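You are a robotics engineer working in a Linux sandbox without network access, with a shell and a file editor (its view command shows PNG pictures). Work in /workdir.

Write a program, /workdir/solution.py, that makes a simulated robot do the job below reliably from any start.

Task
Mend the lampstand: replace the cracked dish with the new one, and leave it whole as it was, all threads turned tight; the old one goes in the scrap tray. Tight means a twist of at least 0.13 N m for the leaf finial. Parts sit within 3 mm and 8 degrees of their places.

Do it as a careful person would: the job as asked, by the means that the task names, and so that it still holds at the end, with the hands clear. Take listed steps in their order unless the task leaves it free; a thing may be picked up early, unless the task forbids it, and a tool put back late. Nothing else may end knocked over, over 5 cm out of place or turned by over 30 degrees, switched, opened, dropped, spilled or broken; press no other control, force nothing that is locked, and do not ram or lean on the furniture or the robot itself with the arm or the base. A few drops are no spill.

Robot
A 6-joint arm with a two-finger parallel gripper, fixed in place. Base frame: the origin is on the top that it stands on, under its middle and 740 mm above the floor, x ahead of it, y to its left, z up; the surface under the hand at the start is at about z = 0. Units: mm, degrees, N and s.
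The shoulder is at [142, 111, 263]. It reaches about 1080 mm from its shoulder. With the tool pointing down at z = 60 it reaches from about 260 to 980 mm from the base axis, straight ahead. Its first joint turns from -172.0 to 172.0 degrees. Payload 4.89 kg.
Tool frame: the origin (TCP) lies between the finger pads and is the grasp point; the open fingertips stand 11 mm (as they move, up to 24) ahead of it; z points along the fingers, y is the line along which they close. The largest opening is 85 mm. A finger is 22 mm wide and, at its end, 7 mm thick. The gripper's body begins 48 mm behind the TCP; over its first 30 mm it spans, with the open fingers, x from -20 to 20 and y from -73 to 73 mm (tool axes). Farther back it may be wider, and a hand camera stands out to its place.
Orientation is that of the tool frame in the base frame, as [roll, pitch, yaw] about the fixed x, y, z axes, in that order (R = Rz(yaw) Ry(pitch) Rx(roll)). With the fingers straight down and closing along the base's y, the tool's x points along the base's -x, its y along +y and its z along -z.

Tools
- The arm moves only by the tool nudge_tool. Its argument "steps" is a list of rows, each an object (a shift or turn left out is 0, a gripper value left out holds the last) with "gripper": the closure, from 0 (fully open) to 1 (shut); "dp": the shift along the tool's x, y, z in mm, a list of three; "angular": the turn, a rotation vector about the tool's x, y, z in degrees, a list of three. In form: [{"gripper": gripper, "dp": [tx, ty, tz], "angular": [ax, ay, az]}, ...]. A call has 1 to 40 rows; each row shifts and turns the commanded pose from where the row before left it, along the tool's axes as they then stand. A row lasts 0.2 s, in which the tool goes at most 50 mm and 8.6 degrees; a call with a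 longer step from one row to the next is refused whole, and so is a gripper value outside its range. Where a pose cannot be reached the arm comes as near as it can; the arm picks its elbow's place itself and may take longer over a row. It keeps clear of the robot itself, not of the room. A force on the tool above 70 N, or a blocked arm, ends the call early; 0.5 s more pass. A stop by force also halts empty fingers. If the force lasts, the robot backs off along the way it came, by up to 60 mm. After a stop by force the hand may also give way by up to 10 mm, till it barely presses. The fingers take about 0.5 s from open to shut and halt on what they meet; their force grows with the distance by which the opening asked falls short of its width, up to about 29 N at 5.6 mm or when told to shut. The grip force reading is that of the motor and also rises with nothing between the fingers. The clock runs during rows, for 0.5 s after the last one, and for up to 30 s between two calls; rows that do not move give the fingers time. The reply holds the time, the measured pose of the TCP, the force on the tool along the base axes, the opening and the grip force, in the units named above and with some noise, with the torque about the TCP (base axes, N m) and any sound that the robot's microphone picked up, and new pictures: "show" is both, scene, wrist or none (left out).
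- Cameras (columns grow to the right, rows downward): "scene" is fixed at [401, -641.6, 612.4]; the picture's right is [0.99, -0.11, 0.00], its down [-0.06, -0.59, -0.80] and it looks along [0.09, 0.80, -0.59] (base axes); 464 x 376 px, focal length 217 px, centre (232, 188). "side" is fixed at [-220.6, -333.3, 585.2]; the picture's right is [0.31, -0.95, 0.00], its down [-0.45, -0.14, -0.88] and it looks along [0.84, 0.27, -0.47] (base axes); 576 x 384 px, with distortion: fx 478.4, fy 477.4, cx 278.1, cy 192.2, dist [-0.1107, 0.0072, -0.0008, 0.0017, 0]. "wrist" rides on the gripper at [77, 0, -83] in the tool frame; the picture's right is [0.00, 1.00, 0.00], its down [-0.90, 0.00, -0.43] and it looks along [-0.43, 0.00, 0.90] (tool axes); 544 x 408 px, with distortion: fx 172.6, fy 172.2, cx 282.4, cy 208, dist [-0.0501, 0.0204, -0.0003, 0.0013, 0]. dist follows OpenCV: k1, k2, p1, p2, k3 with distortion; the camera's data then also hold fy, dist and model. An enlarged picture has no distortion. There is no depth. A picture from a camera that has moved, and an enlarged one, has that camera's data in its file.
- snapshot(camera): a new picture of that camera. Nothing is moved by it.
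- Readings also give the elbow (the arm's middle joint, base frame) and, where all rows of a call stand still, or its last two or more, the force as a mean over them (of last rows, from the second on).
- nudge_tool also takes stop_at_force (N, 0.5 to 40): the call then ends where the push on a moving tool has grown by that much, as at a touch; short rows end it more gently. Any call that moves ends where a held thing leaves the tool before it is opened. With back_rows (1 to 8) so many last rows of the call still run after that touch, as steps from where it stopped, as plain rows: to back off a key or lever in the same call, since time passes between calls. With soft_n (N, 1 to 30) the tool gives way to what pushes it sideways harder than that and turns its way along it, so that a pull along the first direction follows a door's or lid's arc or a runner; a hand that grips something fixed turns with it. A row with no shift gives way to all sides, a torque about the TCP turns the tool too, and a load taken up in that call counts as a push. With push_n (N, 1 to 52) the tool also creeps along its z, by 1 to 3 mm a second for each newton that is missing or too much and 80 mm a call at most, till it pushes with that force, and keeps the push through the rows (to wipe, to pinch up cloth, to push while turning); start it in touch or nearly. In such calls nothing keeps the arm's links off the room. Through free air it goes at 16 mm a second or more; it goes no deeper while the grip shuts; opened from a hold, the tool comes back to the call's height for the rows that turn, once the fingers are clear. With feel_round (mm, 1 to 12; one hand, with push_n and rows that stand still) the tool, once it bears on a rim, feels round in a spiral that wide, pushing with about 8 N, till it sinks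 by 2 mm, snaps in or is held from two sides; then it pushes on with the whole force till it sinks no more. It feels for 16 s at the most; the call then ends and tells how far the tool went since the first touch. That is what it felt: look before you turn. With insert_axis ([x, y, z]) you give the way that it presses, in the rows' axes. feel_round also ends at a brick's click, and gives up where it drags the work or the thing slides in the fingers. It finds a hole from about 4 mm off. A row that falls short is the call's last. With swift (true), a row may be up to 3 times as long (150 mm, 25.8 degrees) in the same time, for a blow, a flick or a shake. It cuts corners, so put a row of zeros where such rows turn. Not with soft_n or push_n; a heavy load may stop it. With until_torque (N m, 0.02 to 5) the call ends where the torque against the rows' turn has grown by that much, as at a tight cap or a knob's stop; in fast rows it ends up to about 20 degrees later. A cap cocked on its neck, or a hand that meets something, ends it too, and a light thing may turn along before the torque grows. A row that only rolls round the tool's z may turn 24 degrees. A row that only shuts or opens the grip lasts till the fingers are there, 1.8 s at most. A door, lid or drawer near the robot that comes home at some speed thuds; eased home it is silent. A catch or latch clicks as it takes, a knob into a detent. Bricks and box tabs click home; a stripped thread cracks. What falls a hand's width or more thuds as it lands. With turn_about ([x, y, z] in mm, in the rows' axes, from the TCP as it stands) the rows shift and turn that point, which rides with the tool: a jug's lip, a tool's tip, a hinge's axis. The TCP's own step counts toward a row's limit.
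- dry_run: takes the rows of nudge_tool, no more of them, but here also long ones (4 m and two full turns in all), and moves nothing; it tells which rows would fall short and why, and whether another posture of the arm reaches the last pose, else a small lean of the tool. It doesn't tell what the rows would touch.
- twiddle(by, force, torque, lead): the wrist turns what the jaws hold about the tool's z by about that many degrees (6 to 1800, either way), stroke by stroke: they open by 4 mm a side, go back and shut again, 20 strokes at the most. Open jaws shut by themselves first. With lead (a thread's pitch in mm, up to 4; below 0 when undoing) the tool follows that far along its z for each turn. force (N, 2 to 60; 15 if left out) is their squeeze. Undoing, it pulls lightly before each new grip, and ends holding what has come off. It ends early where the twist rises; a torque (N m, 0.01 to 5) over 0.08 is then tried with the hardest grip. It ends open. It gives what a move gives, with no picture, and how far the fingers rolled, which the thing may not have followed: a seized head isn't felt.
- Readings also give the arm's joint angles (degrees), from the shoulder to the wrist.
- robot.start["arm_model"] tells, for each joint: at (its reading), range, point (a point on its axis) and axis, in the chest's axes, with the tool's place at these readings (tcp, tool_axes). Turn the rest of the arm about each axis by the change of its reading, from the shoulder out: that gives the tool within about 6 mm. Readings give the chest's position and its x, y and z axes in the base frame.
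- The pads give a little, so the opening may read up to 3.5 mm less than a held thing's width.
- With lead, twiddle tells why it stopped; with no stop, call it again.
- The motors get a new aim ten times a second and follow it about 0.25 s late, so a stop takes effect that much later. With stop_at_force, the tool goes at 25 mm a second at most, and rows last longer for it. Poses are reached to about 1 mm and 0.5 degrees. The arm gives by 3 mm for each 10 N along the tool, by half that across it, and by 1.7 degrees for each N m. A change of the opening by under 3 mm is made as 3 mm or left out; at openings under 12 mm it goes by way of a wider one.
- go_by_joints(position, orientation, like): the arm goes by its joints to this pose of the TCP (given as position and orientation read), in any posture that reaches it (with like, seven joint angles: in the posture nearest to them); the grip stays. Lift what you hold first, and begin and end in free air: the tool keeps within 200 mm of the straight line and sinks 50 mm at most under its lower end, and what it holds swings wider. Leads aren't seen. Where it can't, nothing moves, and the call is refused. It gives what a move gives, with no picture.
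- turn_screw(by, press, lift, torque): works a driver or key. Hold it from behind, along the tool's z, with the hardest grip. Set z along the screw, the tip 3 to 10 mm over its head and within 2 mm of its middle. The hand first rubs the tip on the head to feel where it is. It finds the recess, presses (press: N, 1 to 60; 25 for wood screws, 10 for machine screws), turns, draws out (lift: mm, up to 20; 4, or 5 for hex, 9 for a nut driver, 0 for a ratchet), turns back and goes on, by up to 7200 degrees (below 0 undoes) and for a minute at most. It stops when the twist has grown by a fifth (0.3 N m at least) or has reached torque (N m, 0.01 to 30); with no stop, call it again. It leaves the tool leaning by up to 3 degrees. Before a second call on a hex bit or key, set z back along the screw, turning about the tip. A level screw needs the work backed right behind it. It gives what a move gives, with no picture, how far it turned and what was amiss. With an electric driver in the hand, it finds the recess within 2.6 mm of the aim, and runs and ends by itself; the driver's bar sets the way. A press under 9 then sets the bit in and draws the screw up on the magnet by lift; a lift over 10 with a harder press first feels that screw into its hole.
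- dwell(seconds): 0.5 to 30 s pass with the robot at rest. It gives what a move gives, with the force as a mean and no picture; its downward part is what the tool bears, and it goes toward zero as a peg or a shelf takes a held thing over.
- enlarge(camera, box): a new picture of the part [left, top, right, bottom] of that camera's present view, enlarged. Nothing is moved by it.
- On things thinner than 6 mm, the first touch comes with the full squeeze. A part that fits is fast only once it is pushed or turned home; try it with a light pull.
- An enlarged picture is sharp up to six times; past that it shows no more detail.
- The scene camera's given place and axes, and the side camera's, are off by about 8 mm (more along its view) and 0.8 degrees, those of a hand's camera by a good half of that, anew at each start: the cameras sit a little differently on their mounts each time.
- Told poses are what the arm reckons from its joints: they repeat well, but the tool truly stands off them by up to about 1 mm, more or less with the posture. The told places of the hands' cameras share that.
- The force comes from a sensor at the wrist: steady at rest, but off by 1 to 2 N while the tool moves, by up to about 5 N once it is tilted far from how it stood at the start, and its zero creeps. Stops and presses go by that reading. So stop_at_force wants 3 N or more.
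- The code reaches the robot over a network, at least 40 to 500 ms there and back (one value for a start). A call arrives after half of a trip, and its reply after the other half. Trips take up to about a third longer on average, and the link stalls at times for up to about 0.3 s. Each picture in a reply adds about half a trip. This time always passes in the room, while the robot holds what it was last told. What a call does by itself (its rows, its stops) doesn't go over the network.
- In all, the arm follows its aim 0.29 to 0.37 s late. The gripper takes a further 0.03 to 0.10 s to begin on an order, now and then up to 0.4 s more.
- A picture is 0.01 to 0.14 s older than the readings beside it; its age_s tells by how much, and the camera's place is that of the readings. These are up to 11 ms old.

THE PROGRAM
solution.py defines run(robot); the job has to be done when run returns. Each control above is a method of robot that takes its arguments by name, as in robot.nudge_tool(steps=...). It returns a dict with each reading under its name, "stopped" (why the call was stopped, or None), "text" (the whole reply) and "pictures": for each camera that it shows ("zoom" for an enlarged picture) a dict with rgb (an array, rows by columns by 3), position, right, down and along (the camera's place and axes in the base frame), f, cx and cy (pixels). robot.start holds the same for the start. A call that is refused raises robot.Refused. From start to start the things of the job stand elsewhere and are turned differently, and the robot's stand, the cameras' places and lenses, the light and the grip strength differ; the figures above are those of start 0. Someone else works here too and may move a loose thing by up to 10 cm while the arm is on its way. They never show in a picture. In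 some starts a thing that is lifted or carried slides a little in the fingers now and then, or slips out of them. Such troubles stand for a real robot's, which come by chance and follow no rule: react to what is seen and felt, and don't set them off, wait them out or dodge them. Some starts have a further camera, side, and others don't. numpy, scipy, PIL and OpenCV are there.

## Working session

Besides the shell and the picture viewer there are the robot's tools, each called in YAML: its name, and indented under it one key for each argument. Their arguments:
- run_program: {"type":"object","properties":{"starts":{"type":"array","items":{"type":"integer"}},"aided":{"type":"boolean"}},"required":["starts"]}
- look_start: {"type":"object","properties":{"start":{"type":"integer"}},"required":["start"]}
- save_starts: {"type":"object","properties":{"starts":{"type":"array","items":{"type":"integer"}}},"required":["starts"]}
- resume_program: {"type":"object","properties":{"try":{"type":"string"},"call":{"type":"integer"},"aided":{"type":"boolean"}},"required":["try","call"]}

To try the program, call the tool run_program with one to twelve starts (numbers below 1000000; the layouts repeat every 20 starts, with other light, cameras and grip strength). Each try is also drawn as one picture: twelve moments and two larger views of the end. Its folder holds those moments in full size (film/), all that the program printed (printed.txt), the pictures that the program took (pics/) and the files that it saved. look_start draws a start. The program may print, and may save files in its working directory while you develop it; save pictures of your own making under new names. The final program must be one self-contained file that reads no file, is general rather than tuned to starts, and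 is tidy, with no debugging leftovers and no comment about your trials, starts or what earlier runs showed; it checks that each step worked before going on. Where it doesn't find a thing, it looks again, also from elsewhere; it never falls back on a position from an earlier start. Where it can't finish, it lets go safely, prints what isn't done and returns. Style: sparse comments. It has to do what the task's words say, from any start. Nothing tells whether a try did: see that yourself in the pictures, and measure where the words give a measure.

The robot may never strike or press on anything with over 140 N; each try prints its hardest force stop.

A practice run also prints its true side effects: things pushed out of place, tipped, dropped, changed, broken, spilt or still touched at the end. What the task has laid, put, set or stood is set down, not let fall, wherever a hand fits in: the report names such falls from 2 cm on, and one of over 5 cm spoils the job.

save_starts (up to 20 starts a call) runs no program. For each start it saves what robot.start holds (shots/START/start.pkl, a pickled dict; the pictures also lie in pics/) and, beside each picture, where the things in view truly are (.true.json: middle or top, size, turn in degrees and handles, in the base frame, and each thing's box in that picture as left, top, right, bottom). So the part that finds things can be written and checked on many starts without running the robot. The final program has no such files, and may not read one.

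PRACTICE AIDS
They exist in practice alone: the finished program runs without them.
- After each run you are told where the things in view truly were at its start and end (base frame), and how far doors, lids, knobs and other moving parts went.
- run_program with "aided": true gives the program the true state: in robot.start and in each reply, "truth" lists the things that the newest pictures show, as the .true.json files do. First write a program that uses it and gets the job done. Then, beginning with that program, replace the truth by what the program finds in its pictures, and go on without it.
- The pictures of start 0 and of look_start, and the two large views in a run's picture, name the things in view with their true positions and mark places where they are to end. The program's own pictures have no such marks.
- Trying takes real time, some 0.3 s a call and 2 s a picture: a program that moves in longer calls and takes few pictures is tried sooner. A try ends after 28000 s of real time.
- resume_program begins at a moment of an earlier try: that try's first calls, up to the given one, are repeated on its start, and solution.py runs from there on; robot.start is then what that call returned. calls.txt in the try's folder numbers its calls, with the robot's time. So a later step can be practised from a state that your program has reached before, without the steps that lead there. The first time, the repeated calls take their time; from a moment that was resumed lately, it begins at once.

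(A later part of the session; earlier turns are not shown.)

View /workdir/v/m_scene.png

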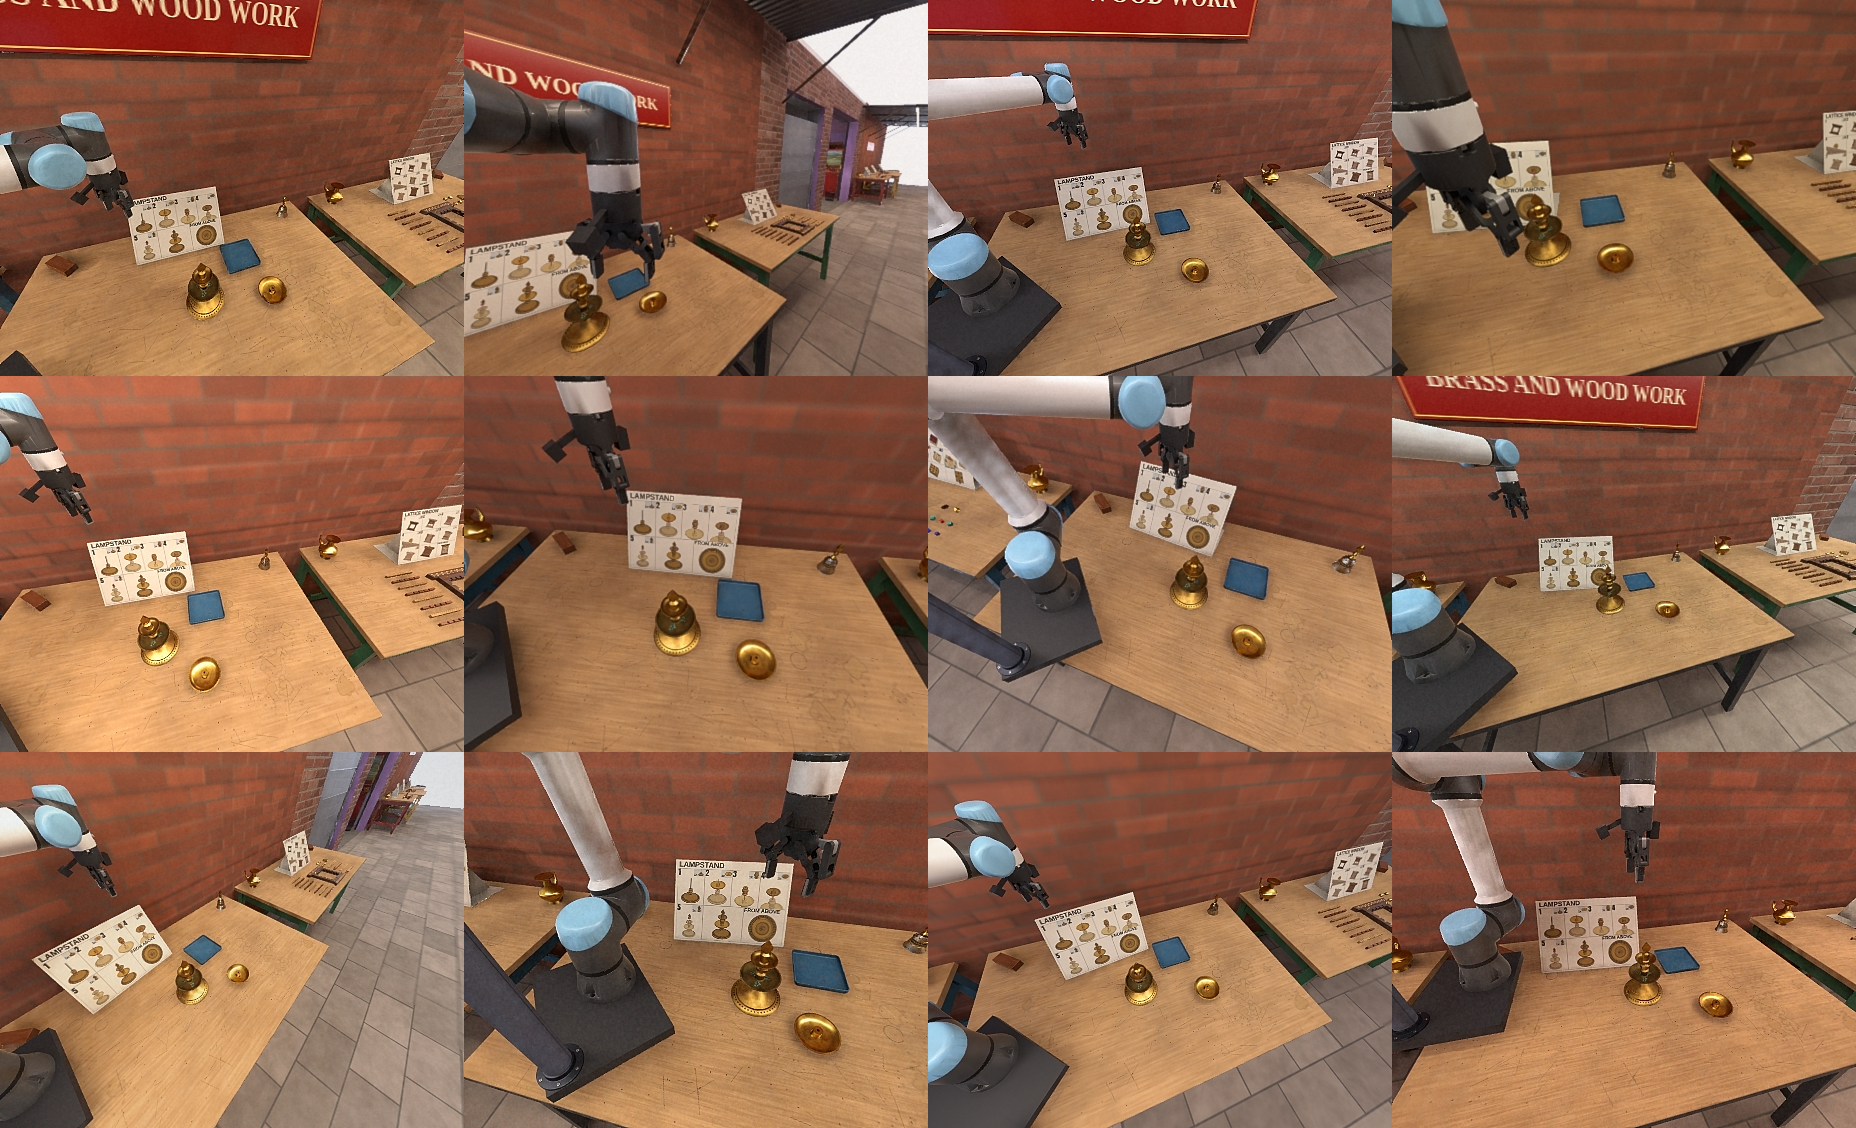

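```bash
cd /workdir; cat > base.py <<'E'
import numpy as np, cv2
from scipy.spatial.transform import Rotation as Rot
from PIL import Image

def down(yaw=0.0):
    return Rot.from_euler('z', yaw, degrees=True).as_matrix() @ np.diag([-1.0, 1.0, -1.0])

def project(cam, P):
    P = np.asarray(P, float) - cam['position']
    z = P @ np.asarray(cam['along'])
    x, y = P @ np.asarray(cam['right']) / z, P @ np.asarray(cam['down']) / z
    if cam.get('dist') is not None:
        k1, k2, p1, p2, k3 = cam['dist']
        r2 = x*x + y*y
        g = 1 + r2*(k1 + r2*(k2 + r2*k3))
        x, y = x*g + 2*p1*x*y + p2*(r2 + 2*x*x), y*g + p1*(r2 + 2*y*y) + 2*p2*x*y
    return np.stack([cam['cx'] + cam['f']*x, cam['cy'] + cam.get('fy', cam['f'])*y], -1)

class Arm:
    def __init__(s, robot):
        s.r = robot; s.take(robot.start); s.g = 0.0
    def take(s, o):
        s.o = o
        s.p = np.array(o['position'], float)
        s.R = Rot.from_euler('xyz', o['orientation'], degrees=True).as_matrix()
        return o
    def rows(s, p, R=None, step=40, astep=8, g=None):
        R = s.R if R is None else R
        d = np.asarray(p, float) - s.p
        rv = Rot.from_matrix(s.R.T @ R).as_rotvec()
        n = int(max(1, np.ceil(np.linalg.norm(d)/step), np.ceil(np.degrees(np.linalg.norm(rv))/astep)))
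        out = []
        for i in range(n):
            Ri = s.R @ Rot.from_rotvec(rv*i/n).as_matrix()
            out.append({'dp': (Ri.T @ d/n).tolist(), 'angular': np.degrees(rv/n).tolist()})
            if g is not None: out[-1]['gripper'] = g
        return out
    def go(s, p, R=None, step=40, g=None, **kw):
        rows = s.rows(p, R, step, g=g)
        while rows:
            s.take(s.r.nudge_tool(steps=rows[:40], **kw)); rows = rows[40:]
            if s.o['stopped']: print('stopped', s.o['stopped']); break
        return s.o
    def grip(s, g):
        return s.take(s.r.nudge_tool(steps=[{'gripper': g}]))
    def zoom(s, camera, P, half, name):
        cam = s.r.snapshot(camera=camera)['pictures'][camera]
        u = project(cam, P); h = half*cam['f']/((np.asarray(P)-cam['position'])@cam['along'])
        H, W = cam['rgb'].shape[:2]
        box = [int(max(0,u[0]-h)), int(max(0,u[1]-h)), int(min(W,u[0]+h)), int(min(H,u[1]+h))]
        z = s.r.enlarge(camera=camera, box=box)['pictures']['zoom']
        Image.fromarray(z['rgb']).save(name+'.png')
        import pickle; pickle.dump(z, open(name+'.pkl','wb'))
        print(name, box, z['rgb'].shape, z['f'])
        return z
E
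cat base.py > solution.py; cat >> solution.py <<'E'

def run(robot):
    a = Arm(robot)
    print(robot.start['truth'])
    a.zoom('scene', [418,140,133], 240, 'leaf')
    a.zoom('scene', [600,-90,115], 130, 'lamp_scene')
    a.zoom('side', [600,-90,115], 130, 'lamp_side')
    a.zoom('scene', [833,-119,12], 80, 'dish_scene')
    a.go([470,-90,260], down(0))
    a.zoom('wrist', [600,-90,130], 130, 'lamp_w1')
    a.go([470,-90,110], down(0))
    a.zoom('wrist', [600,-90,130], 130, 'lamp_w2')
    a.zoom('wrist', [600,-90,94], 70, 'lamp_w3')
    a.go([470,-90,330], down(0))
    a.go([833,-119,330], down(0))
    a.go([833,-119,100], down(0))
    a.zoom('wrist', [833,-119,12], 80, 'dish_w')
    print(a.o['text'])
E
```

```text
(no output)
```

run_program:
  starts: [0]
  aided: true

```text
start 0: the program ran to its end; ended at 16 s after 21 calls; force stops 0; side effects: none; picture: runs/002_start0/film.png
truly, at the start (base frame, mm): new dish middle [833.0, -119.0, 12.0], turned -90.0 degrees; vase stem middle [600.0, -90.0, 128.0], turned 0.0 degrees; small wick dish middle [600.0, -90.0, 160.0], turned 0.0 degrees; leaf finial middle [600.0, -90.0, 199.0], turned 0.0 degrees; cracked dish middle [600.0, -90.0, 94.0], turned 0.0 degrees; scrap tray top [800.0, 55.0, 4.0], turned 0.0 degrees; leaflet middle [418.0, 140.0, 133.0], turned -10.0 degrees; lamp foot middle [600.0, -90.0, 90.0], turned 0.0 degrees
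truly, at the end (base frame, mm): new dish middle [833.0, -119.0, 12.0], turned -90.0 degrees; vase stem middle [600.0, -90.0, 128.0], turned 0.0 degrees; small wick dish middle [600.0, -90.0, 160.0], turned 0.0 degrees; leaf finial middle [600.0, -90.0, 199.0], turned 0.0 degrees; cracked dish middle [600.0, -90.0, 94.0], turned 0.0 degrees; scrap tray top [800.0, 55.0, 4.0], turned 0.0 degrees; scrap tray middle [800.0, 55.0, 9.0], turned 0.0 degrees; lamp foot middle [600.0, -90.0, 90.0], turned 0.0 degrees
[{'name': 'new dish', 'centre': [833.0, -119.0, 12.0], 'size': [116.0, 116.0, 24.0], 'yaw': -90.0, 'tilt': 0, 'foot_top_z': [0.0, 24.0]}, {'name': 'vase stem', 'centre': [600.0, -90.0, 128.0], 'size': [36.0, 34.0, 44.0], 'yaw': 0.0, 'tilt': 0, 'foot_top_z': [106.0, 150.0]}, {'name': 'small wick dish', 'centre': [600.0, -90.0, 160.0], 'size': [72.0, 72.0, 20.0], 'yaw': 0.0, 'tilt': 0, 'foot_top_z': [150.0, 170.0]}, {'name': 'leaf finial', 'centre': [600.0, -90.0, 199.0], 'size': [30.0, 26.0, 58.0], 'yaw': 0.0, 'tilt': 0, 'foot_top_z': [170.0, 228.0]}, {'name': 'cracked dish', 'centre': [600.0, -90.0, 94.0], 'size': [116.0, 116.0, 24.0], 'yaw': 0.0, 'tilt': 0, 'foot_top_z': [82.0, 106.0]}, {'name': 'scrap tray', 'top': [800.0, 55.0, 4.0], 'size': [152.0, 152.0], 'yaw': 0.0}, {'name': 'leaflet', 'centre': [418.0, 140.0, 133.0], 'size': [420.0, 193.0, 265.0], 'yaw': -10.0, 'tilt': 0, 'foot_top_z': [0.0, 265.0]}, {'name': 'lamp foot', 'centre': [600.0, -90.0, 90.0], 'size': [150.0, 143.0, 179.0], 'yaw': 0.0, 'tilt': 0, 'foot_top_z': [0.0, 179.0]}]
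leaf [158, 112, 272, 226] (376, 464, 3) 715.8
lamp_scene [234, 168, 309, 243] (376, 464, 3) 1088.1
lamp_side [224, 134, 351, 261] (384, 576, 3) 1437.3
dish_scene [310, 205, 352, 248] (376, 464, 3) 1897.8
lamp_w1 [203, 185, 362, 345] (410, 544, 3) 428.7
lamp_w2 [128, 236, 436, 408] (410, 544, 3) 295.5
lamp_w3 [214, 275, 350, 408] (410, 544, 3) 507.8
dish_w [209, 129, 357, 277] (410, 544, 3) 468.6
clock: 15.3
position: [833.5, -119.3, 99.8]
orientation: [180.0, 0.0, 180.0]
ft_force: [-0.3, -0.5, -0.5]
torque: [0.06, -0.07, 0.0]
finger_gap: 85.1
finger_force: 0.0
joint angles: [-18.6, 50.7, 0.0, 68.4, 119.1, 90.0, -18.6]
elbow: [374.0, -98.0, 532.0]
joints allow a turn about the tool's z of: [190.0, -150.0]
chest position: [0.1, 0.2, 262.9]
chest axes: [[1.0, 0.0, 0.0], [0.0, 1.0, 0.0], [0.0, 0.0, 1.0]]
```

```bash
cd /workdir; ls runs/002_start0 runs/002_start0/*; cat > mont.py <<'E'
import sys,numpy as np
from PIL import Image
out,cols=sys.argv[1],int(sys.argv[2]); sc=float(sys.argv[3])
ims=[Image.open(f).convert('RGB') for f in sys.argv[4:]]
ims=[np.array(i.resize((int(i.width*sc),int(i.height*sc)),Image.LANCZOS)) for i in ims]
H=max(i.shape[0] for i in ims);W=max(i.shape[1] for i in ims)
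M=np.zeros((H*((len(ims)+cols-1)//cols),W*cols,3),np.uint8)
for k,i in enumerate(ims): M[k//cols*H:k//cols*H+i.shape[0],k%cols*W:k%cols*W+i.shape[1]]=i
Image.fromarray(M).save(out)
E
cd runs/002_start0; python3 ../../mont.py ../../v/a.png 3 1.1 leaf.png lamp_scene.png lamp_side.png dish_scene.png lamp_w1.png dish_w.png
```

```text
runs/002_start0/calls.txt
runs/002_start0/dish_scene.pkl
runs/002_start0/dish_scene.png
runs/002_start0/dish_w.pkl
runs/002_start0/dish_w.png
runs/002_start0/film.png
runs/002_start0/lamp_scene.pkl
runs/002_start0/lamp_scene.png
runs/002_start0/lamp_side.pkl
runs/002_start0/lamp_side.png
runs/002_start0/lamp_w1.pkl
runs/002_start0/lamp_w1.png
runs/002_start0/lamp_w2.pkl
runs/002_start0/lamp_w2.png
runs/002_start0/lamp_w3.pkl
runs/002_start0/lamp_w3.png
runs/002_start0/leaf.pkl
runs/002_start0/leaf.png
runs/002_start0/printed.txt
runs/002_start0/solution.py

runs/002_start0:
calls.txt
dish_scene.pkl
dish_scene.png
dish_w.pkl
dish_w.png
film
film.png
lamp_scene.pkl
lamp_scene.png
lamp_side.pkl
lamp_side.png
lamp_w1.pkl
lamp_w1.png
lamp_w2.pkl
lamp_w2.png
lamp_w3.pkl
lamp_w3.png
leaf.pkl
leaf.png
pics
printed.txt
solution.py

runs/002_start0/film:
00_0s.png
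01_0s.png
02_0s.png
03_1s.png
04_1s.png
05_2s.png
06_2s.png
07_7s.png
08_7s.png
09_13s.png
10_13s.png
11_16s.png

runs/002_start0/pics:
000_scene.json
000_scene.png
000_side.json
000_side.png
000_wrist.json
000_wrist.png
001_scene.json
001_scene.png
002_zoom.json
002_zoom.png
003_scene.json
003_scene.png
004_zoom.json
004_zoom.png
005_side.json
005_side.png
006_zoom.json
006_zoom.png
007_scene.json
007_scene.png
008_zoom.json
008_zoom.png
010_wrist.json
010_wrist.png
011_zoom.json
011_zoom.png
013_wrist.json
013_wrist.png
014_zoom.json
014_zoom.png
016_wrist.json
016_wrist.png
017_zoom.json
017_zoom.png
022_wrist.json
022_wrist.png
023_zoom.json
023_zoom.png
```

View /workdir/v/a.png

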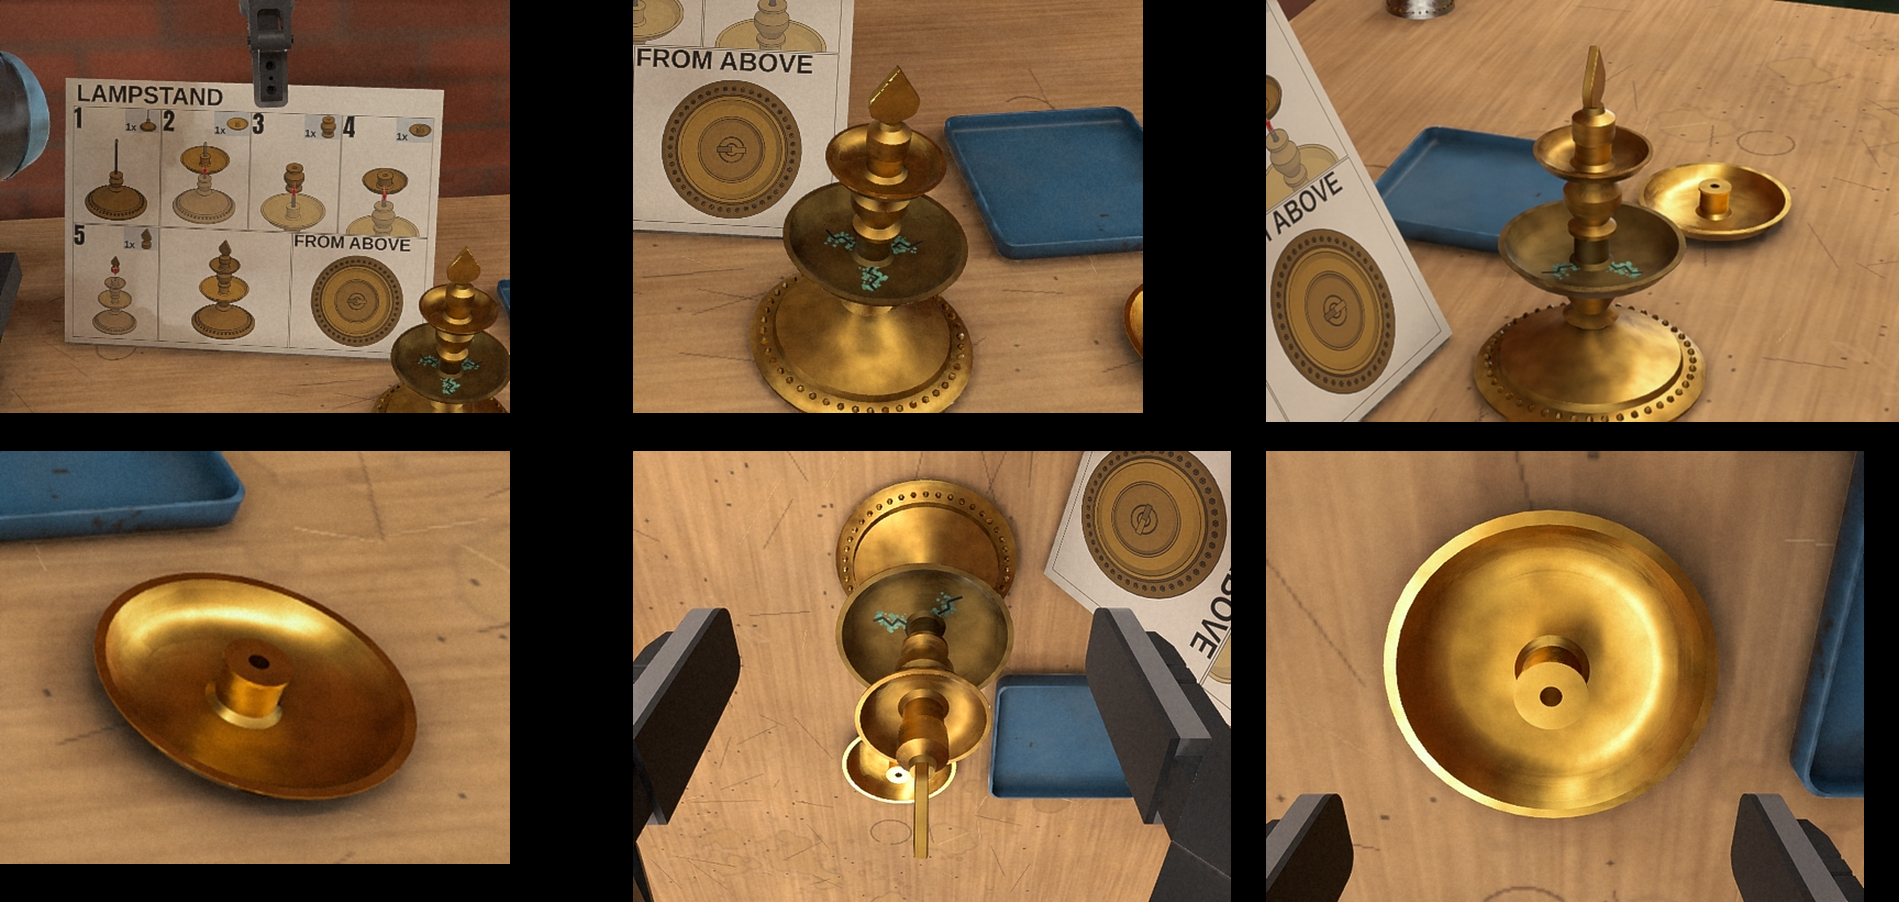

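```bash
cd /workdir; cat base.py > solution.py; cat >> solution.py <<'E'

def run(robot):
    a = Arm(robot)
    for i,b in enumerate([[168,140,222,184],[214,140,268,184],[168,168,222,212],[214,168,268,212]]):
        z = robot.enlarge(camera='scene', box=b)['pictures']['zoom']
        Image.fromarray(z['rgb']).save(f'leaf{i}.png')
    a.zoom('side', [600,-90,195], 50, 's1')
    a.zoom('side', [600,-90,125], 62, 's2')
    # level view with the hand camera, from -y
    a.go([600,-330,330], down(90))
    R = down(90) @ Rot.from_euler('y', -55, degrees=True).as_matrix()
    print(R[:,2])
    for k,h in enumerate([200,160,128,94]):
        cam = np.array([600,-290,h])
        a.go(cam - R@np.array([77,0,-83]) + (0 if k else 0), R) if (cam - R@np.array([77,0,-83]))[2]>60 else None
        print(a.p)
        a.zoom('wrist', [600,-90,h], 45 if k<3 else 70, f'p{k}')
E
```

```text
(no output)
```

run_program:
  starts: [0]

```text
start 0: the program ran to its end; ended at 15 s after 21 calls; force stops 0; side effects: none; picture: runs/003_start0/film.png
truly, at the start (base frame, mm): new dish middle [833.0, -119.0, 12.0], turned -90.0 degrees; vase stem middle [600.0, -90.0, 128.0], turned 0.0 degrees; small wick dish middle [600.0, -90.0, 160.0], turned 0.0 degrees; leaf finial middle [600.0, -90.0, 199.0], turned 0.0 degrees; cracked dish middle [600.0, -90.0, 94.0], turned 0.0 degrees; scrap tray top [800.0, 55.0, 4.0], turned 0.0 degrees; leaflet middle [418.0, 140.0, 133.0], turned -10.0 degrees; lamp foot middle [600.0, -90.0, 90.0], turned 0.0 degrees
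truly, at the end (base frame, mm): new dish middle [833.0, -119.0, 12.0], turned -90.0 degrees; vase stem middle [600.0, -90.0, 128.0], turned 0.0 degrees; small wick dish middle [600.0, -90.0, 160.0], turned 0.0 degrees; leaf finial middle [600.0, -90.0, 199.0], turned 0.0 degrees; cracked dish middle [600.0, -90.0, 94.0], turned 0.0 degrees; scrap tray top [800.0, 55.0, 4.0], turned 0.0 degrees; lamp foot middle [600.0, -90.0, 90.0], turned 0.0 degrees; scrap tray middle [800.0, 55.0, 9.0], turned 0.0 degrees; leaflet middle [418.0, 140.0, 133.0], turned -10.0 degrees
s1 [263, 136, 314, 187] (384, 576, 3) 3590.8
s2 [257, 163, 318, 224] (384, 576, 3) 3003.6
[ 1.81888292e-16  8.19152044e-01 -5.73576436e-01]
[ 600.3 -178.4  215.1]
p0 [244, 199, 322, 277] (410, 544, 3) 895.8
[ 599.9 -178.   175.3]
p1 [243, 197, 322, 276] (410, 544, 3) 884.3
[ 600.2 -177.5  143.5]
p2 [242, 198, 321, 276] (410, 544, 3) 895.8
[ 600.1 -177.9  109.4]
p3 [221, 175, 344, 298] (410, 544, 3) 564.3
```

```bash
cd /workdir/runs/003_start0; python3 ../../mont.py ../../v/a.png 4 0.9 leaf0.png leaf1.png leaf2.png leaf3.png p0.png p1.png p2.png p3.png
```

```text
(no output)
```

View /workdir/v/a.png

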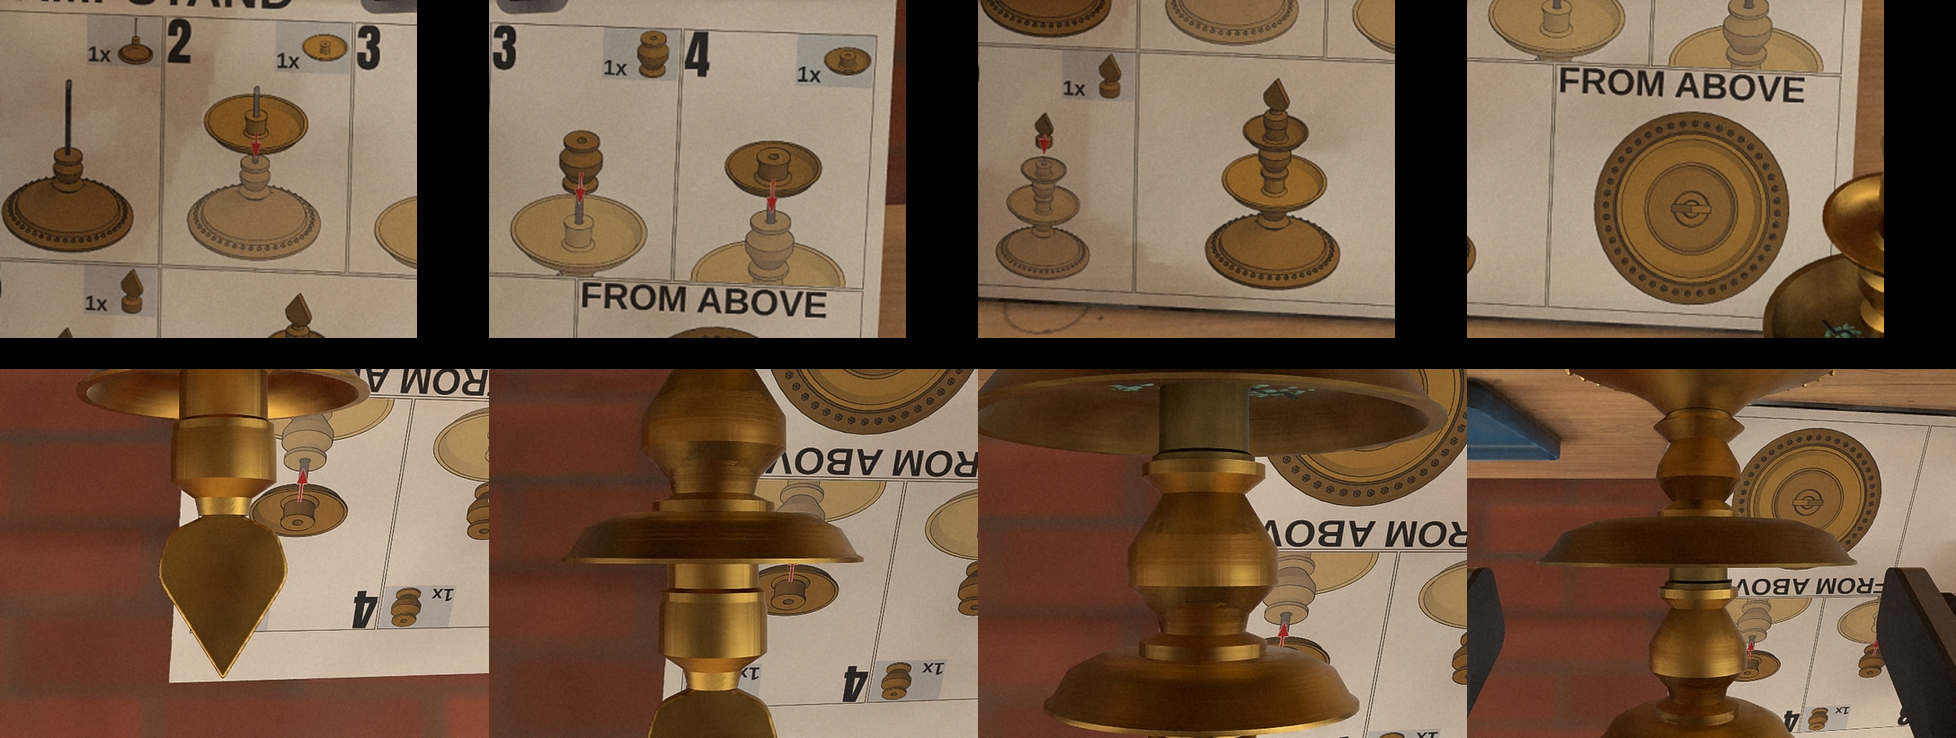

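```bash
cd /workdir; cat > rect.py <<'E'
import pickle,sys,numpy as np,cv2
from base import *
def rectify(cam,origin,ex,ey,xr,yr,s=8,grid=10):
    xs=np.arange(xr[0],xr[1],1/s); ys=np.arange(yr[1],yr[0],-1/s)
    X,Y=np.meshgrid(xs,ys)
    P=np.array(origin,float)+X[...,None]*np.array(ex)+Y[...,None]*np.array(ey)
    u=project(cam,P).astype(np.float32)
    im=cv2.remap(cam['rgb'],u[...,0]-.5,u[...,1]-.5,cv2.INTER_CUBIC)
    im=(255*(im/255.)**0.7).astype(np.uint8)
    if grid:
        o=im.copy()
        for x in range(int(np.ceil(xr[0]/grid))*grid,int(xr[1]),grid):
            c=int((x-xr[0])*s); cv2.line(o,(c,0),(c,im.shape[0]),(0,255,255),1); cv2.putText(im,str(x),(c+2,12),0,.4,(255,255,255))
        for y in range(int(np.ceil(yr[0]/grid))*grid,int(yr[1]),grid):
            c=int((yr[1]-y)*s); cv2.line(o,(0,c),(im.shape[1],c),(0,255,255),1); cv2.putText(im,str(y),(2,c-2),0,.4,(255,255,255))
        im=(0.7*im+0.3*o).astype(np.uint8)
    return im
if __name__=='__main__':
    ims=[]
    for k,h,w in [(0,200,30),(1,165,42),(2,128,30),(3,94,62)]:
        cam=pickle.load(open(f'runs/003_start0/p{k}.pkl','rb'))
        print(cam['position'],cam['along'])
        ims.append(rectify(cam,[600,-90,0],[1,0,0],[0,0,1],(-w,w),(h-35,h+35),s=6))
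    Image.fromarray(np.hstack(ims)).save('v/a.png')
E
python3 rect.py
```

```text
[ 600.2 -291.3  200.5] [ 0.0037  0.9844 -0.1758]
[ 600.1 -290.5  159.4] [ 0.0037  0.9868 -0.1618]
[ 600.9 -290.5  128.6] [-0.0049  0.9852 -0.1714]
[ 599.9 -290.4   93.3] [ 0.0041  0.9865 -0.1632]
```

View /workdir/v/a.png

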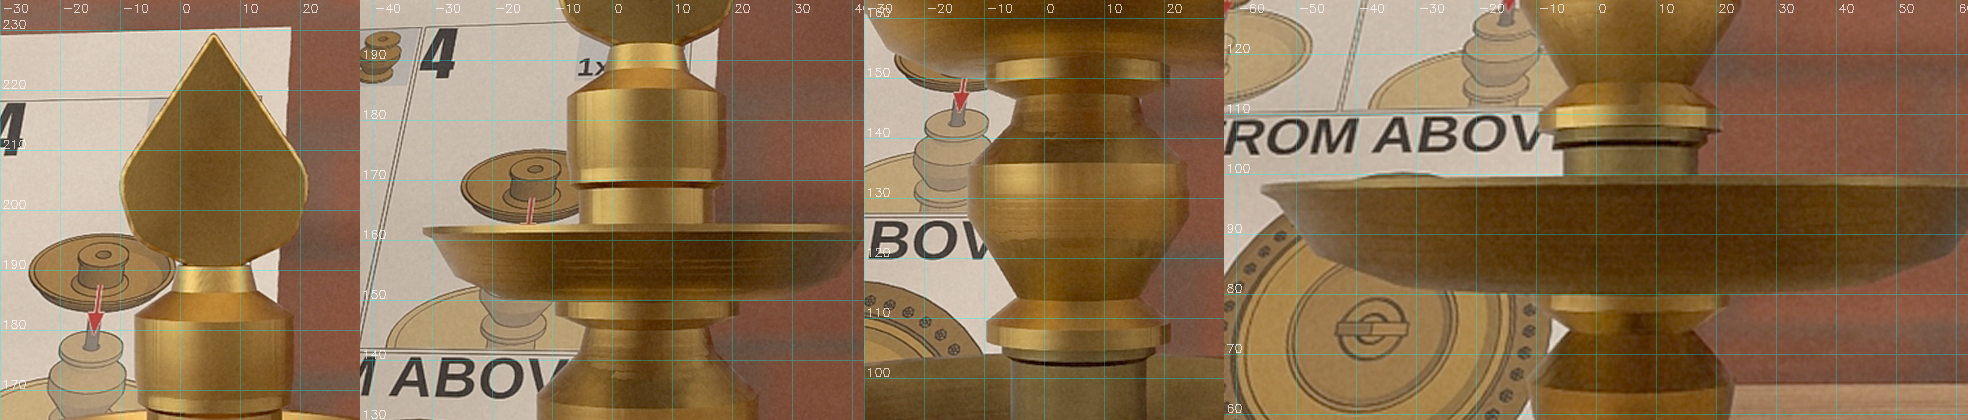

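```bash
cd /workdir; cat >> base.py <<'E'

def brief(o, tag=''):
    extra = [l for l in o['text'].split('\n') if l.split(':')[0] not in ('clock','position','orientation','ft_force','torque','finger_gap','finger_force','joint angles','elbow','chest position','chest axes',"joints allow a turn about the tool's z of")]
    print(tag, 't%.1f'%o['clock'], o['position'], o['orientation'], 'F', o['ft_force'], 'T', o['torque'], 'gap', o['finger_gap'], o['finger_force'], o['stopped'] or '', extra or '')
def tru(o, *names):
    for t in o.get('truth', []):
        if any(n in t['name'] for n in names): print('      ', t['name'], t.get('centre'), t.get('yaw'), t.get('tilt'))
E
cat base.py > solution.py; cat >> solution.py <<'E'

def run(robot):
    a = Arm(robot)
    a.go([600,-90,300], down(0))
    brief(a.grip(0.5))
    brief(a.go([600,-90,222], down(0)))
    brief(a.grip(1.0), 'gripped')
    for s in range(3):
        for k in range(6):
            o = a.take(robot.nudge_tool(steps=[{'angular':[0,0,-5]}]*6+[{},{}], show='scene' if k==5 else 'none'))
            brief(o, f's{s}')
        tru(o, 'finial', 'foot', 'small', 'stem', 'cracked')
        brief(a.grip(0.45))
        a.go([600,-90,260])
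        a.take(robot.nudge_tool(steps=[{'angular':[0,0,22.5]}]*8))
        brief(a.go([600,-90,222], down(0)))
        brief(a.grip(1.0), 'gripped')
        a.zoom('side', [600,-90,195], 50, f's{s}')
E
```

```text
(no output)
```

run_program:
  starts: [0]
  aided: true

```text
start 0: the program ran to its end; ended at 72 s after 43 calls; force stops 0; side effects: lp finial is still touched; picture: runs/004_start0/film.png
truly, at the start (base frame, mm): new dish middle [833.0, -119.0, 12.0], turned -90.0 degrees; vase stem middle [600.0, -90.0, 128.0], turned 0.0 degrees; small wick dish middle [600.0, -90.0, 160.0], turned 0.0 degrees; leaf finial middle [600.0, -90.0, 199.0], turned 0.0 degrees; cracked dish middle [600.0, -90.0, 94.0], turned 0.0 degrees; scrap tray top [800.0, 55.0, 4.0], turned 0.0 degrees; leaflet middle [418.0, 140.0, 133.0], turned -10.0 degrees; lamp foot middle [600.0, -90.0, 90.0], turned 0.0 degrees
truly, at the end (base frame, mm): new dish middle [833.0, -119.0, 12.0], turned -90.0 degrees; vase stem middle [600.0, -90.0, 128.0], turned 0.0 degrees; small wick dish middle [600.0, -90.0, 160.0], turned 0.0 degrees; leaf finial middle [600.0, -90.0, 200.0], turned -180.0 degrees; cracked dish middle [600.0, -90.0, 94.0], turned 0.0 degrees; scrap tray top [800.0, 55.0, 4.0], turned 0.0 degrees; lamp foot middle [600.0, -90.0, 90.0], turned 0.0 degrees; leaflet middle [418.0, 140.0, 133.0], turned -10.0 degrees; scrap tray middle [800.0, 55.0, 9.0], turned 0.0 degrees
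0.4] T [0.06, 0.02, -0.01] gap 5.9 27.9  ['out of reach, approached as far as the arm can: row 1 (row 1: joint 6 at its end (1 is at the shoulder); short by 2.0 mm and 3.0 degrees)']
       vase stem [600.0, -90.0, 128.0] 0.0 0
       small wick dish [600.0, -90.0, 160.0] 0.0 0
       leaf finial [600.0, -90.0, 200.0] -28.0 0
       cracked dish [600.0, -90.0, 94.0] 0.0 0
       lamp foot [600.0, -90.0, 90.0] 0.0 0
 t42.8 [600.3, -90.2, 222.2] [179.8, -0.1, -28.2] F [0.4, -0.5, 0.6] T [0.06, 0.05, 0.01] gap 46.9 0.0  ['mean force: [0.3, -0.62, 0.37]']
 t47.8 [600.9, -89.7, 221.9] [-179.9, 0.2, -179.7] F [-0.2, -0.1, 0.3] T [0.0, -0.04, 0.02] gap 46.9 0.0  
gripped t49.2 [601.0, -90.0, 222.3] [-179.9, 0.3, -179.7] F [0.5, -1.6, 0.8] T [-0.03, 0.04, 0.03] gap 5.9 28.0  ['mean force: [0.2, -1.07, 0.69]']
s1 [263, 136, 314, 187] (384, 576, 3) 3590.8
s2 t52.4 [600.8, -89.7, 222.3] [-179.9, 0.3, -150.1] F [0.6, -0.3, 0.5] T [0.07, 0.08, 0.02] gap 5.9 27.5  ['mean force: [0.45, -0.24, 0.57]']
s2 t54.8 [600.6, -89.5, 222.4] [-179.9, 0.3, -119.9] F [0.3, 3.6, 0.8] T [-0.06, -0.03, -0.03] gap 5.9 27.3  ['mean force: [0.28, 3.58, 0.88]']
s2 t57.1 [600.2, -89.5, 222.6] [-179.8, 0.2, -89.8] F [0.5, 3.2, 0.5] T [0.22, -0.04, -0.01] gap 5.9 27.6  ['mean force: [0.41, 3.14, 0.59]']
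s2 t59.5 [599.9, -89.6, 222.7] [-179.9, 0.2, -60.1] F [-3.4, 3.9, 0.8] T [-0.01, -0.06, 0.0] gap 5.9 28.0  ['mean force: [-3.35, 4.0, 0.62]']
s2 t61.9 [599.5, -89.6, 222.6] [-179.9, 0.1, -30.1] F [-3.4, 0.5, 1.1] T [0.09, 0.13, -0.02] gap 5.9 27.5  ['mean force: [-3.38, 0.57, 1.13]']
s2 t62.9 [599.6, -89.5, 222.6] [179.8, 0.1, -28.0] F [-4.3, -1.8, 0.8] T [0.1, -0.08, -0.02] gap 5.9 27.8  ['out of reach, approached as far as the arm can: row 1 (row 1: joint 6 at its end (1 is at the shoulder); short by 2.0 mm and 3.0 degrees)']
       vase stem [600.0, -90.0, 128.0] 0.0 0
       small wick dish [600.0, -90.0, 160.0] 0.0 0
       leaf finial [600.0, -90.0, 200.0] 152.0 0
       cracked dish [600.0, -90.0, 94.0] 0.0 0
       lamp foot [600.0, -90.0, 90.0] 0.0 0
 t64.7 [599.5, -89.6, 222.6] [179.8, 0.1, -28.0] F [-0.5, 0.1, 0.0] T [-0.03, -0.06, 0.01] gap 46.4 0.1  ['mean force: [-0.43, -0.03, 0.31]']
 t69.7 [599.4, -89.9, 221.3] [179.9, -0.1, 179.8] F [-0.7, -0.6, 0.7] T [0.1, -0.12, 0.02] gap 46.4 0.1  
gripped t71.0 [599.4, -90.2, 221.7] [180.0, -0.1, 179.9] F [-0.7, -1.5, 0.6] T [0.02, -0.04, 0.01] gap 5.9 27.9  ['mean force: [-0.88, -1.15, 0.54]']
s2 [263, 136, 314, 187] (384, 576, 3) 3590.8
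```

```bash
cd /workdir/runs/004_start0; cut -c1-170 printed.txt | head -32; python3 ../../mont.py ../../v/a.png 3 0.8 s0.png s1.png s2.png
```

```text
 t3.1 [600.1, -89.9, 299.2] [180.0, 0.0, -180.0] F [-0.7, -0.3, -0.3] T [0.04, -0.1, 0.02] gap 42.0 0.0  ['mean force: [-0.53, -0.38, -0.28]']
 t4.3 [599.9, -89.8, 222.7] [180.0, -0.1, -180.0] F [0.2, 0.1, 0.5] T [-0.02, 0.02, 0.01] gap 42.0 0.1  
gripped t6.3 [599.9, -90.0, 223.1] [180.0, 0.0, -180.0] F [0.3, -0.6, 0.6] T [-0.01, 0.07, 0.0] gap 5.9 27.6  ['mean force: [0.27, -0.34, 0.6]']
s0 t8.7 [599.9, -90.2, 223.2] [179.9, 0.0, -150.0] F [-0.6, -0.4, 3.4] T [0.09, -0.04, 0.0] gap 5.9 27.6  ['mean force: [-0.57, -0.26, 3.05]']
s0 t11.1 [600.1, -90.2, 223.3] [179.9, 0.1, -119.8] F [-0.3, -0.1, 2.6] T [0.03, 0.03, -0.01] gap 5.9 27.7  ['mean force: [-0.24, -0.18, 2.65]']
s0 t13.5 [600.2, -90.3, 223.3] [179.9, 0.1, -89.8] F [-0.6, -0.3, 2.8] T [0.06, 0.0, 0.0] gap 5.9 27.8  ['mean force: [-0.57, -0.35, 2.78]']
s0 t15.9 [600.4, -90.2, 223.4] [179.9, 0.1, -60.1] F [-1.1, -0.7, 2.5] T [0.11, -0.05, -0.02] gap 5.9 27.6  ['mean force: [-1.02, -0.36, 2.51]']
s0 t18.3 [600.5, -90.1, 223.4] [179.8, 0.1, -29.8] F [-0.3, -0.8, 2.3] T [0.14, 0.07, -0.02] gap 5.9 27.4  ['mean force: [-0.38, -0.75, 2.54]']
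s0 t19.3 [600.6, -90.0, 223.5] [179.8, 0.1, -28.2] F [-1.2, -3.3, 2.7] T [0.07, 0.03, -0.02] gap 5.9 27.7  ['out of reach, approached as far as the arm can: row 1 (row 1:
       vase stem [600.0, -90.0, 128.0] 0.0 0
       small wick dish [600.0, -90.0, 160.0] 0.0 0
       leaf finial [600.0, -90.0, 199.0] 152.0 0
       cracked dish [600.0, -90.0, 94.0] 0.0 0
       lamp foot [600.0, -90.0, 90.0] 0.0 0
 t20.6 [600.4, -89.1, 222.5] [179.8, 0.2, -28.0] F [0.4, 0.0, -0.4] T [0.0, 0.05, 0.0] gap 47.3 0.1  ['mean force: [0.28, -0.76, 0.32]']
 t25.6 [599.8, -90.7, 222.0] [179.8, -0.1, 180.0] F [-0.5, -0.3, 0.8] T [0.04, -0.1, -0.01] gap 47.3 0.1  
gripped t27.0 [600.0, -90.3, 221.8] [179.8, -0.1, 180.0] F [-0.8, 0.6, 0.1] T [0.13, -0.04, 0.02] gap 5.9 27.8  ['mean force: [-0.41, 0.11, 0.27]']
s0 [263, 136, 314, 187] (384, 576, 3) 3590.8
s1 t30.1 [600.0, -90.4, 221.9] [179.9, -0.1, -149.9] F [-0.4, -0.3, -0.3] T [0.02, -0.07, 0.01] gap 5.9 27.9  ['mean force: [-0.43, -0.26, -0.04]']
s1 t32.5 [600.1, -90.4, 222.0] [179.9, -0.1, -119.9] F [0.5, -0.6, 0.5] T [0.05, 0.01, 0.01] gap 5.9 27.5  ['mean force: [0.29, -0.61, 0.63]']
s1 t34.9 [600.2, -90.4, 222.1] [179.9, -0.1, -89.9] F [0.3, -0.1, 0.2] T [0.02, 0.0, 0.02] gap 5.9 27.9  ['mean force: [0.05, -0.18, 0.16]']
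s1 t37.3 [600.2, -90.4, 222.2] [179.9, -0.1, -59.9] F [0.4, 0.3, 0.7] T [-0.02, 0.03, 0.03] gap 5.9 27.7  ['mean force: [0.4, 0.38, 0.83]']
s1 t39.7 [600.3, -90.3, 222.3] [179.9, -0.1, -29.9] F [0.0, -0.3, 0.6] T [0.04, 0.0, 0.04] gap 5.9 27.6  ['mean force: [0.06, -0.09, 0.66]']
s1 t40.7 [600.3, -90.2, 222.3] [179.7, -0.2, -28.2] F [-0.5, -6.4, 0.4] T [0.06, 0.02, -0.01] gap 5.9 27.9  ['out of reach, approached as far as the arm can: row 1 (row 1
       vase stem [600.0, -90.0, 128.0] 0.0 0
       small wick dish [600.0, -90.0, 160.0] 0.0 0
       leaf finial [600.0, -90.0, 200.0] -28.0 0
       cracked dish [600.0, -90.0, 94.0] 0.0 0
       lamp foot [600.0, -90.0, 90.0] 0.0 0
 t42.8 [600.3, -90.2, 222.2] [179.8, -0.1, -28.2] F [0.4, -0.5, 0.6] T [0.06, 0.05, 0.01] gap 46.9 0.0  ['mean force: [0.3, -0.62, 0.37]']
 t47.8 [600.9, -89.7, 221.9] [-179.9, 0.2, -179.7] F [-0.2, -0.1, 0.3] T [0.0, -0.04, 0.02] gap 46.9 0.0  
gripped t49.2 [601.0, -90.0, 222.3] [-179.9, 0.3, -179.7] F [0.5, -1.6, 0.8] T [-0.03, 0.04, 0.03] gap 5.9 28.0  ['mean force: [0.2, -1.07, 0.69]']
```

View /workdir/v/a.png

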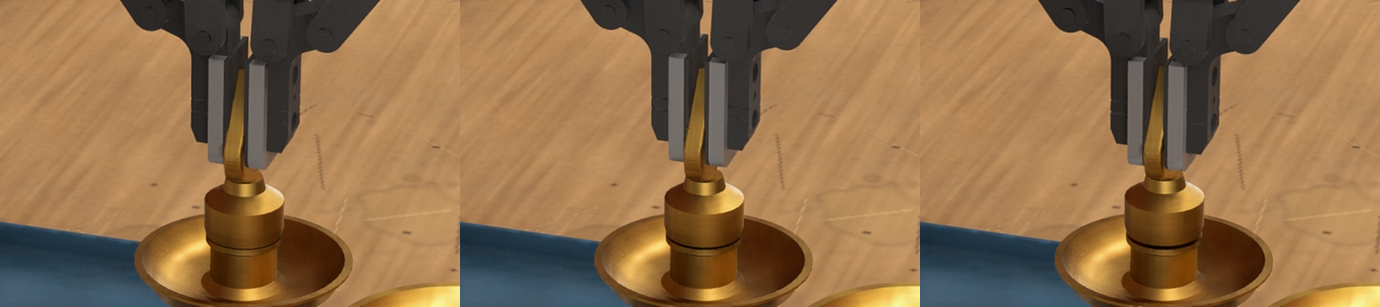

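```bash
cd /workdir; cat base.py > solution.py; cat >> solution.py <<'E'

def run(robot):
    a = Arm(robot)
    a.go([600,-90,300], down(-90))
    a.go([600,-90,300], down(-179))
    a.grip(0.5)
    a.go([600,-90,220], down(-180))
    brief(a.grip(1.0), 'gripped')
    for d in [-1,-1,-1,-1,-2,-2,-4,-4,-8, 8,4,4,2,2,1,1,1,1,1,1]:
        o = a.take(robot.nudge_tool(steps=[{'angular':[0,0,d]},{},{},{}]))
        print(d, o['orientation'][2], o['torque'][2], o['ft_force'])
    for s in range(14):
        a.go(a.p*[0,0,1]+[600,-90,0], down(-90))
        o = a.go(a.p*[0,0,1]+[600,-90,0], down(0))
        f0 = a.take(robot.dwell(seconds=0.5))['ft_force'][2]; z0=a.p[2]
        o = a.take(robot.nudge_tool(steps=[{'dp':[0,0,-1]}]*2+[{}]*3, show='scene'))
        print(s, z0, f0, a.p[2], o['ft_force'][2], o['stopped']); tru(o,'finial','foot')
        if o['ft_force'][2]-f0 > -2 and s>2:
            o = a.take(robot.nudge_tool(steps=[{'dp':[0,0,-1]}]*2+[{}]*3, show='scene'))
            print('again', a.p[2], o['ft_force'][2], o['stopped']); tru(o,'finial','foot')
            if o['ft_force'][2]-f0 > -3: break
        a.grip(0.45)
        a.go([600,-90,230], down(-90))
        a.go([600,-90,221+s*.5], down(-180))
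        a.grip(1.0)
    brief(a.go([600,-90,250], show='scene')); tru(a.o,'finial','foot')
    a.zoom('side', [600,-90,195], 50, f's0')
E
```

```text
(no output)
```

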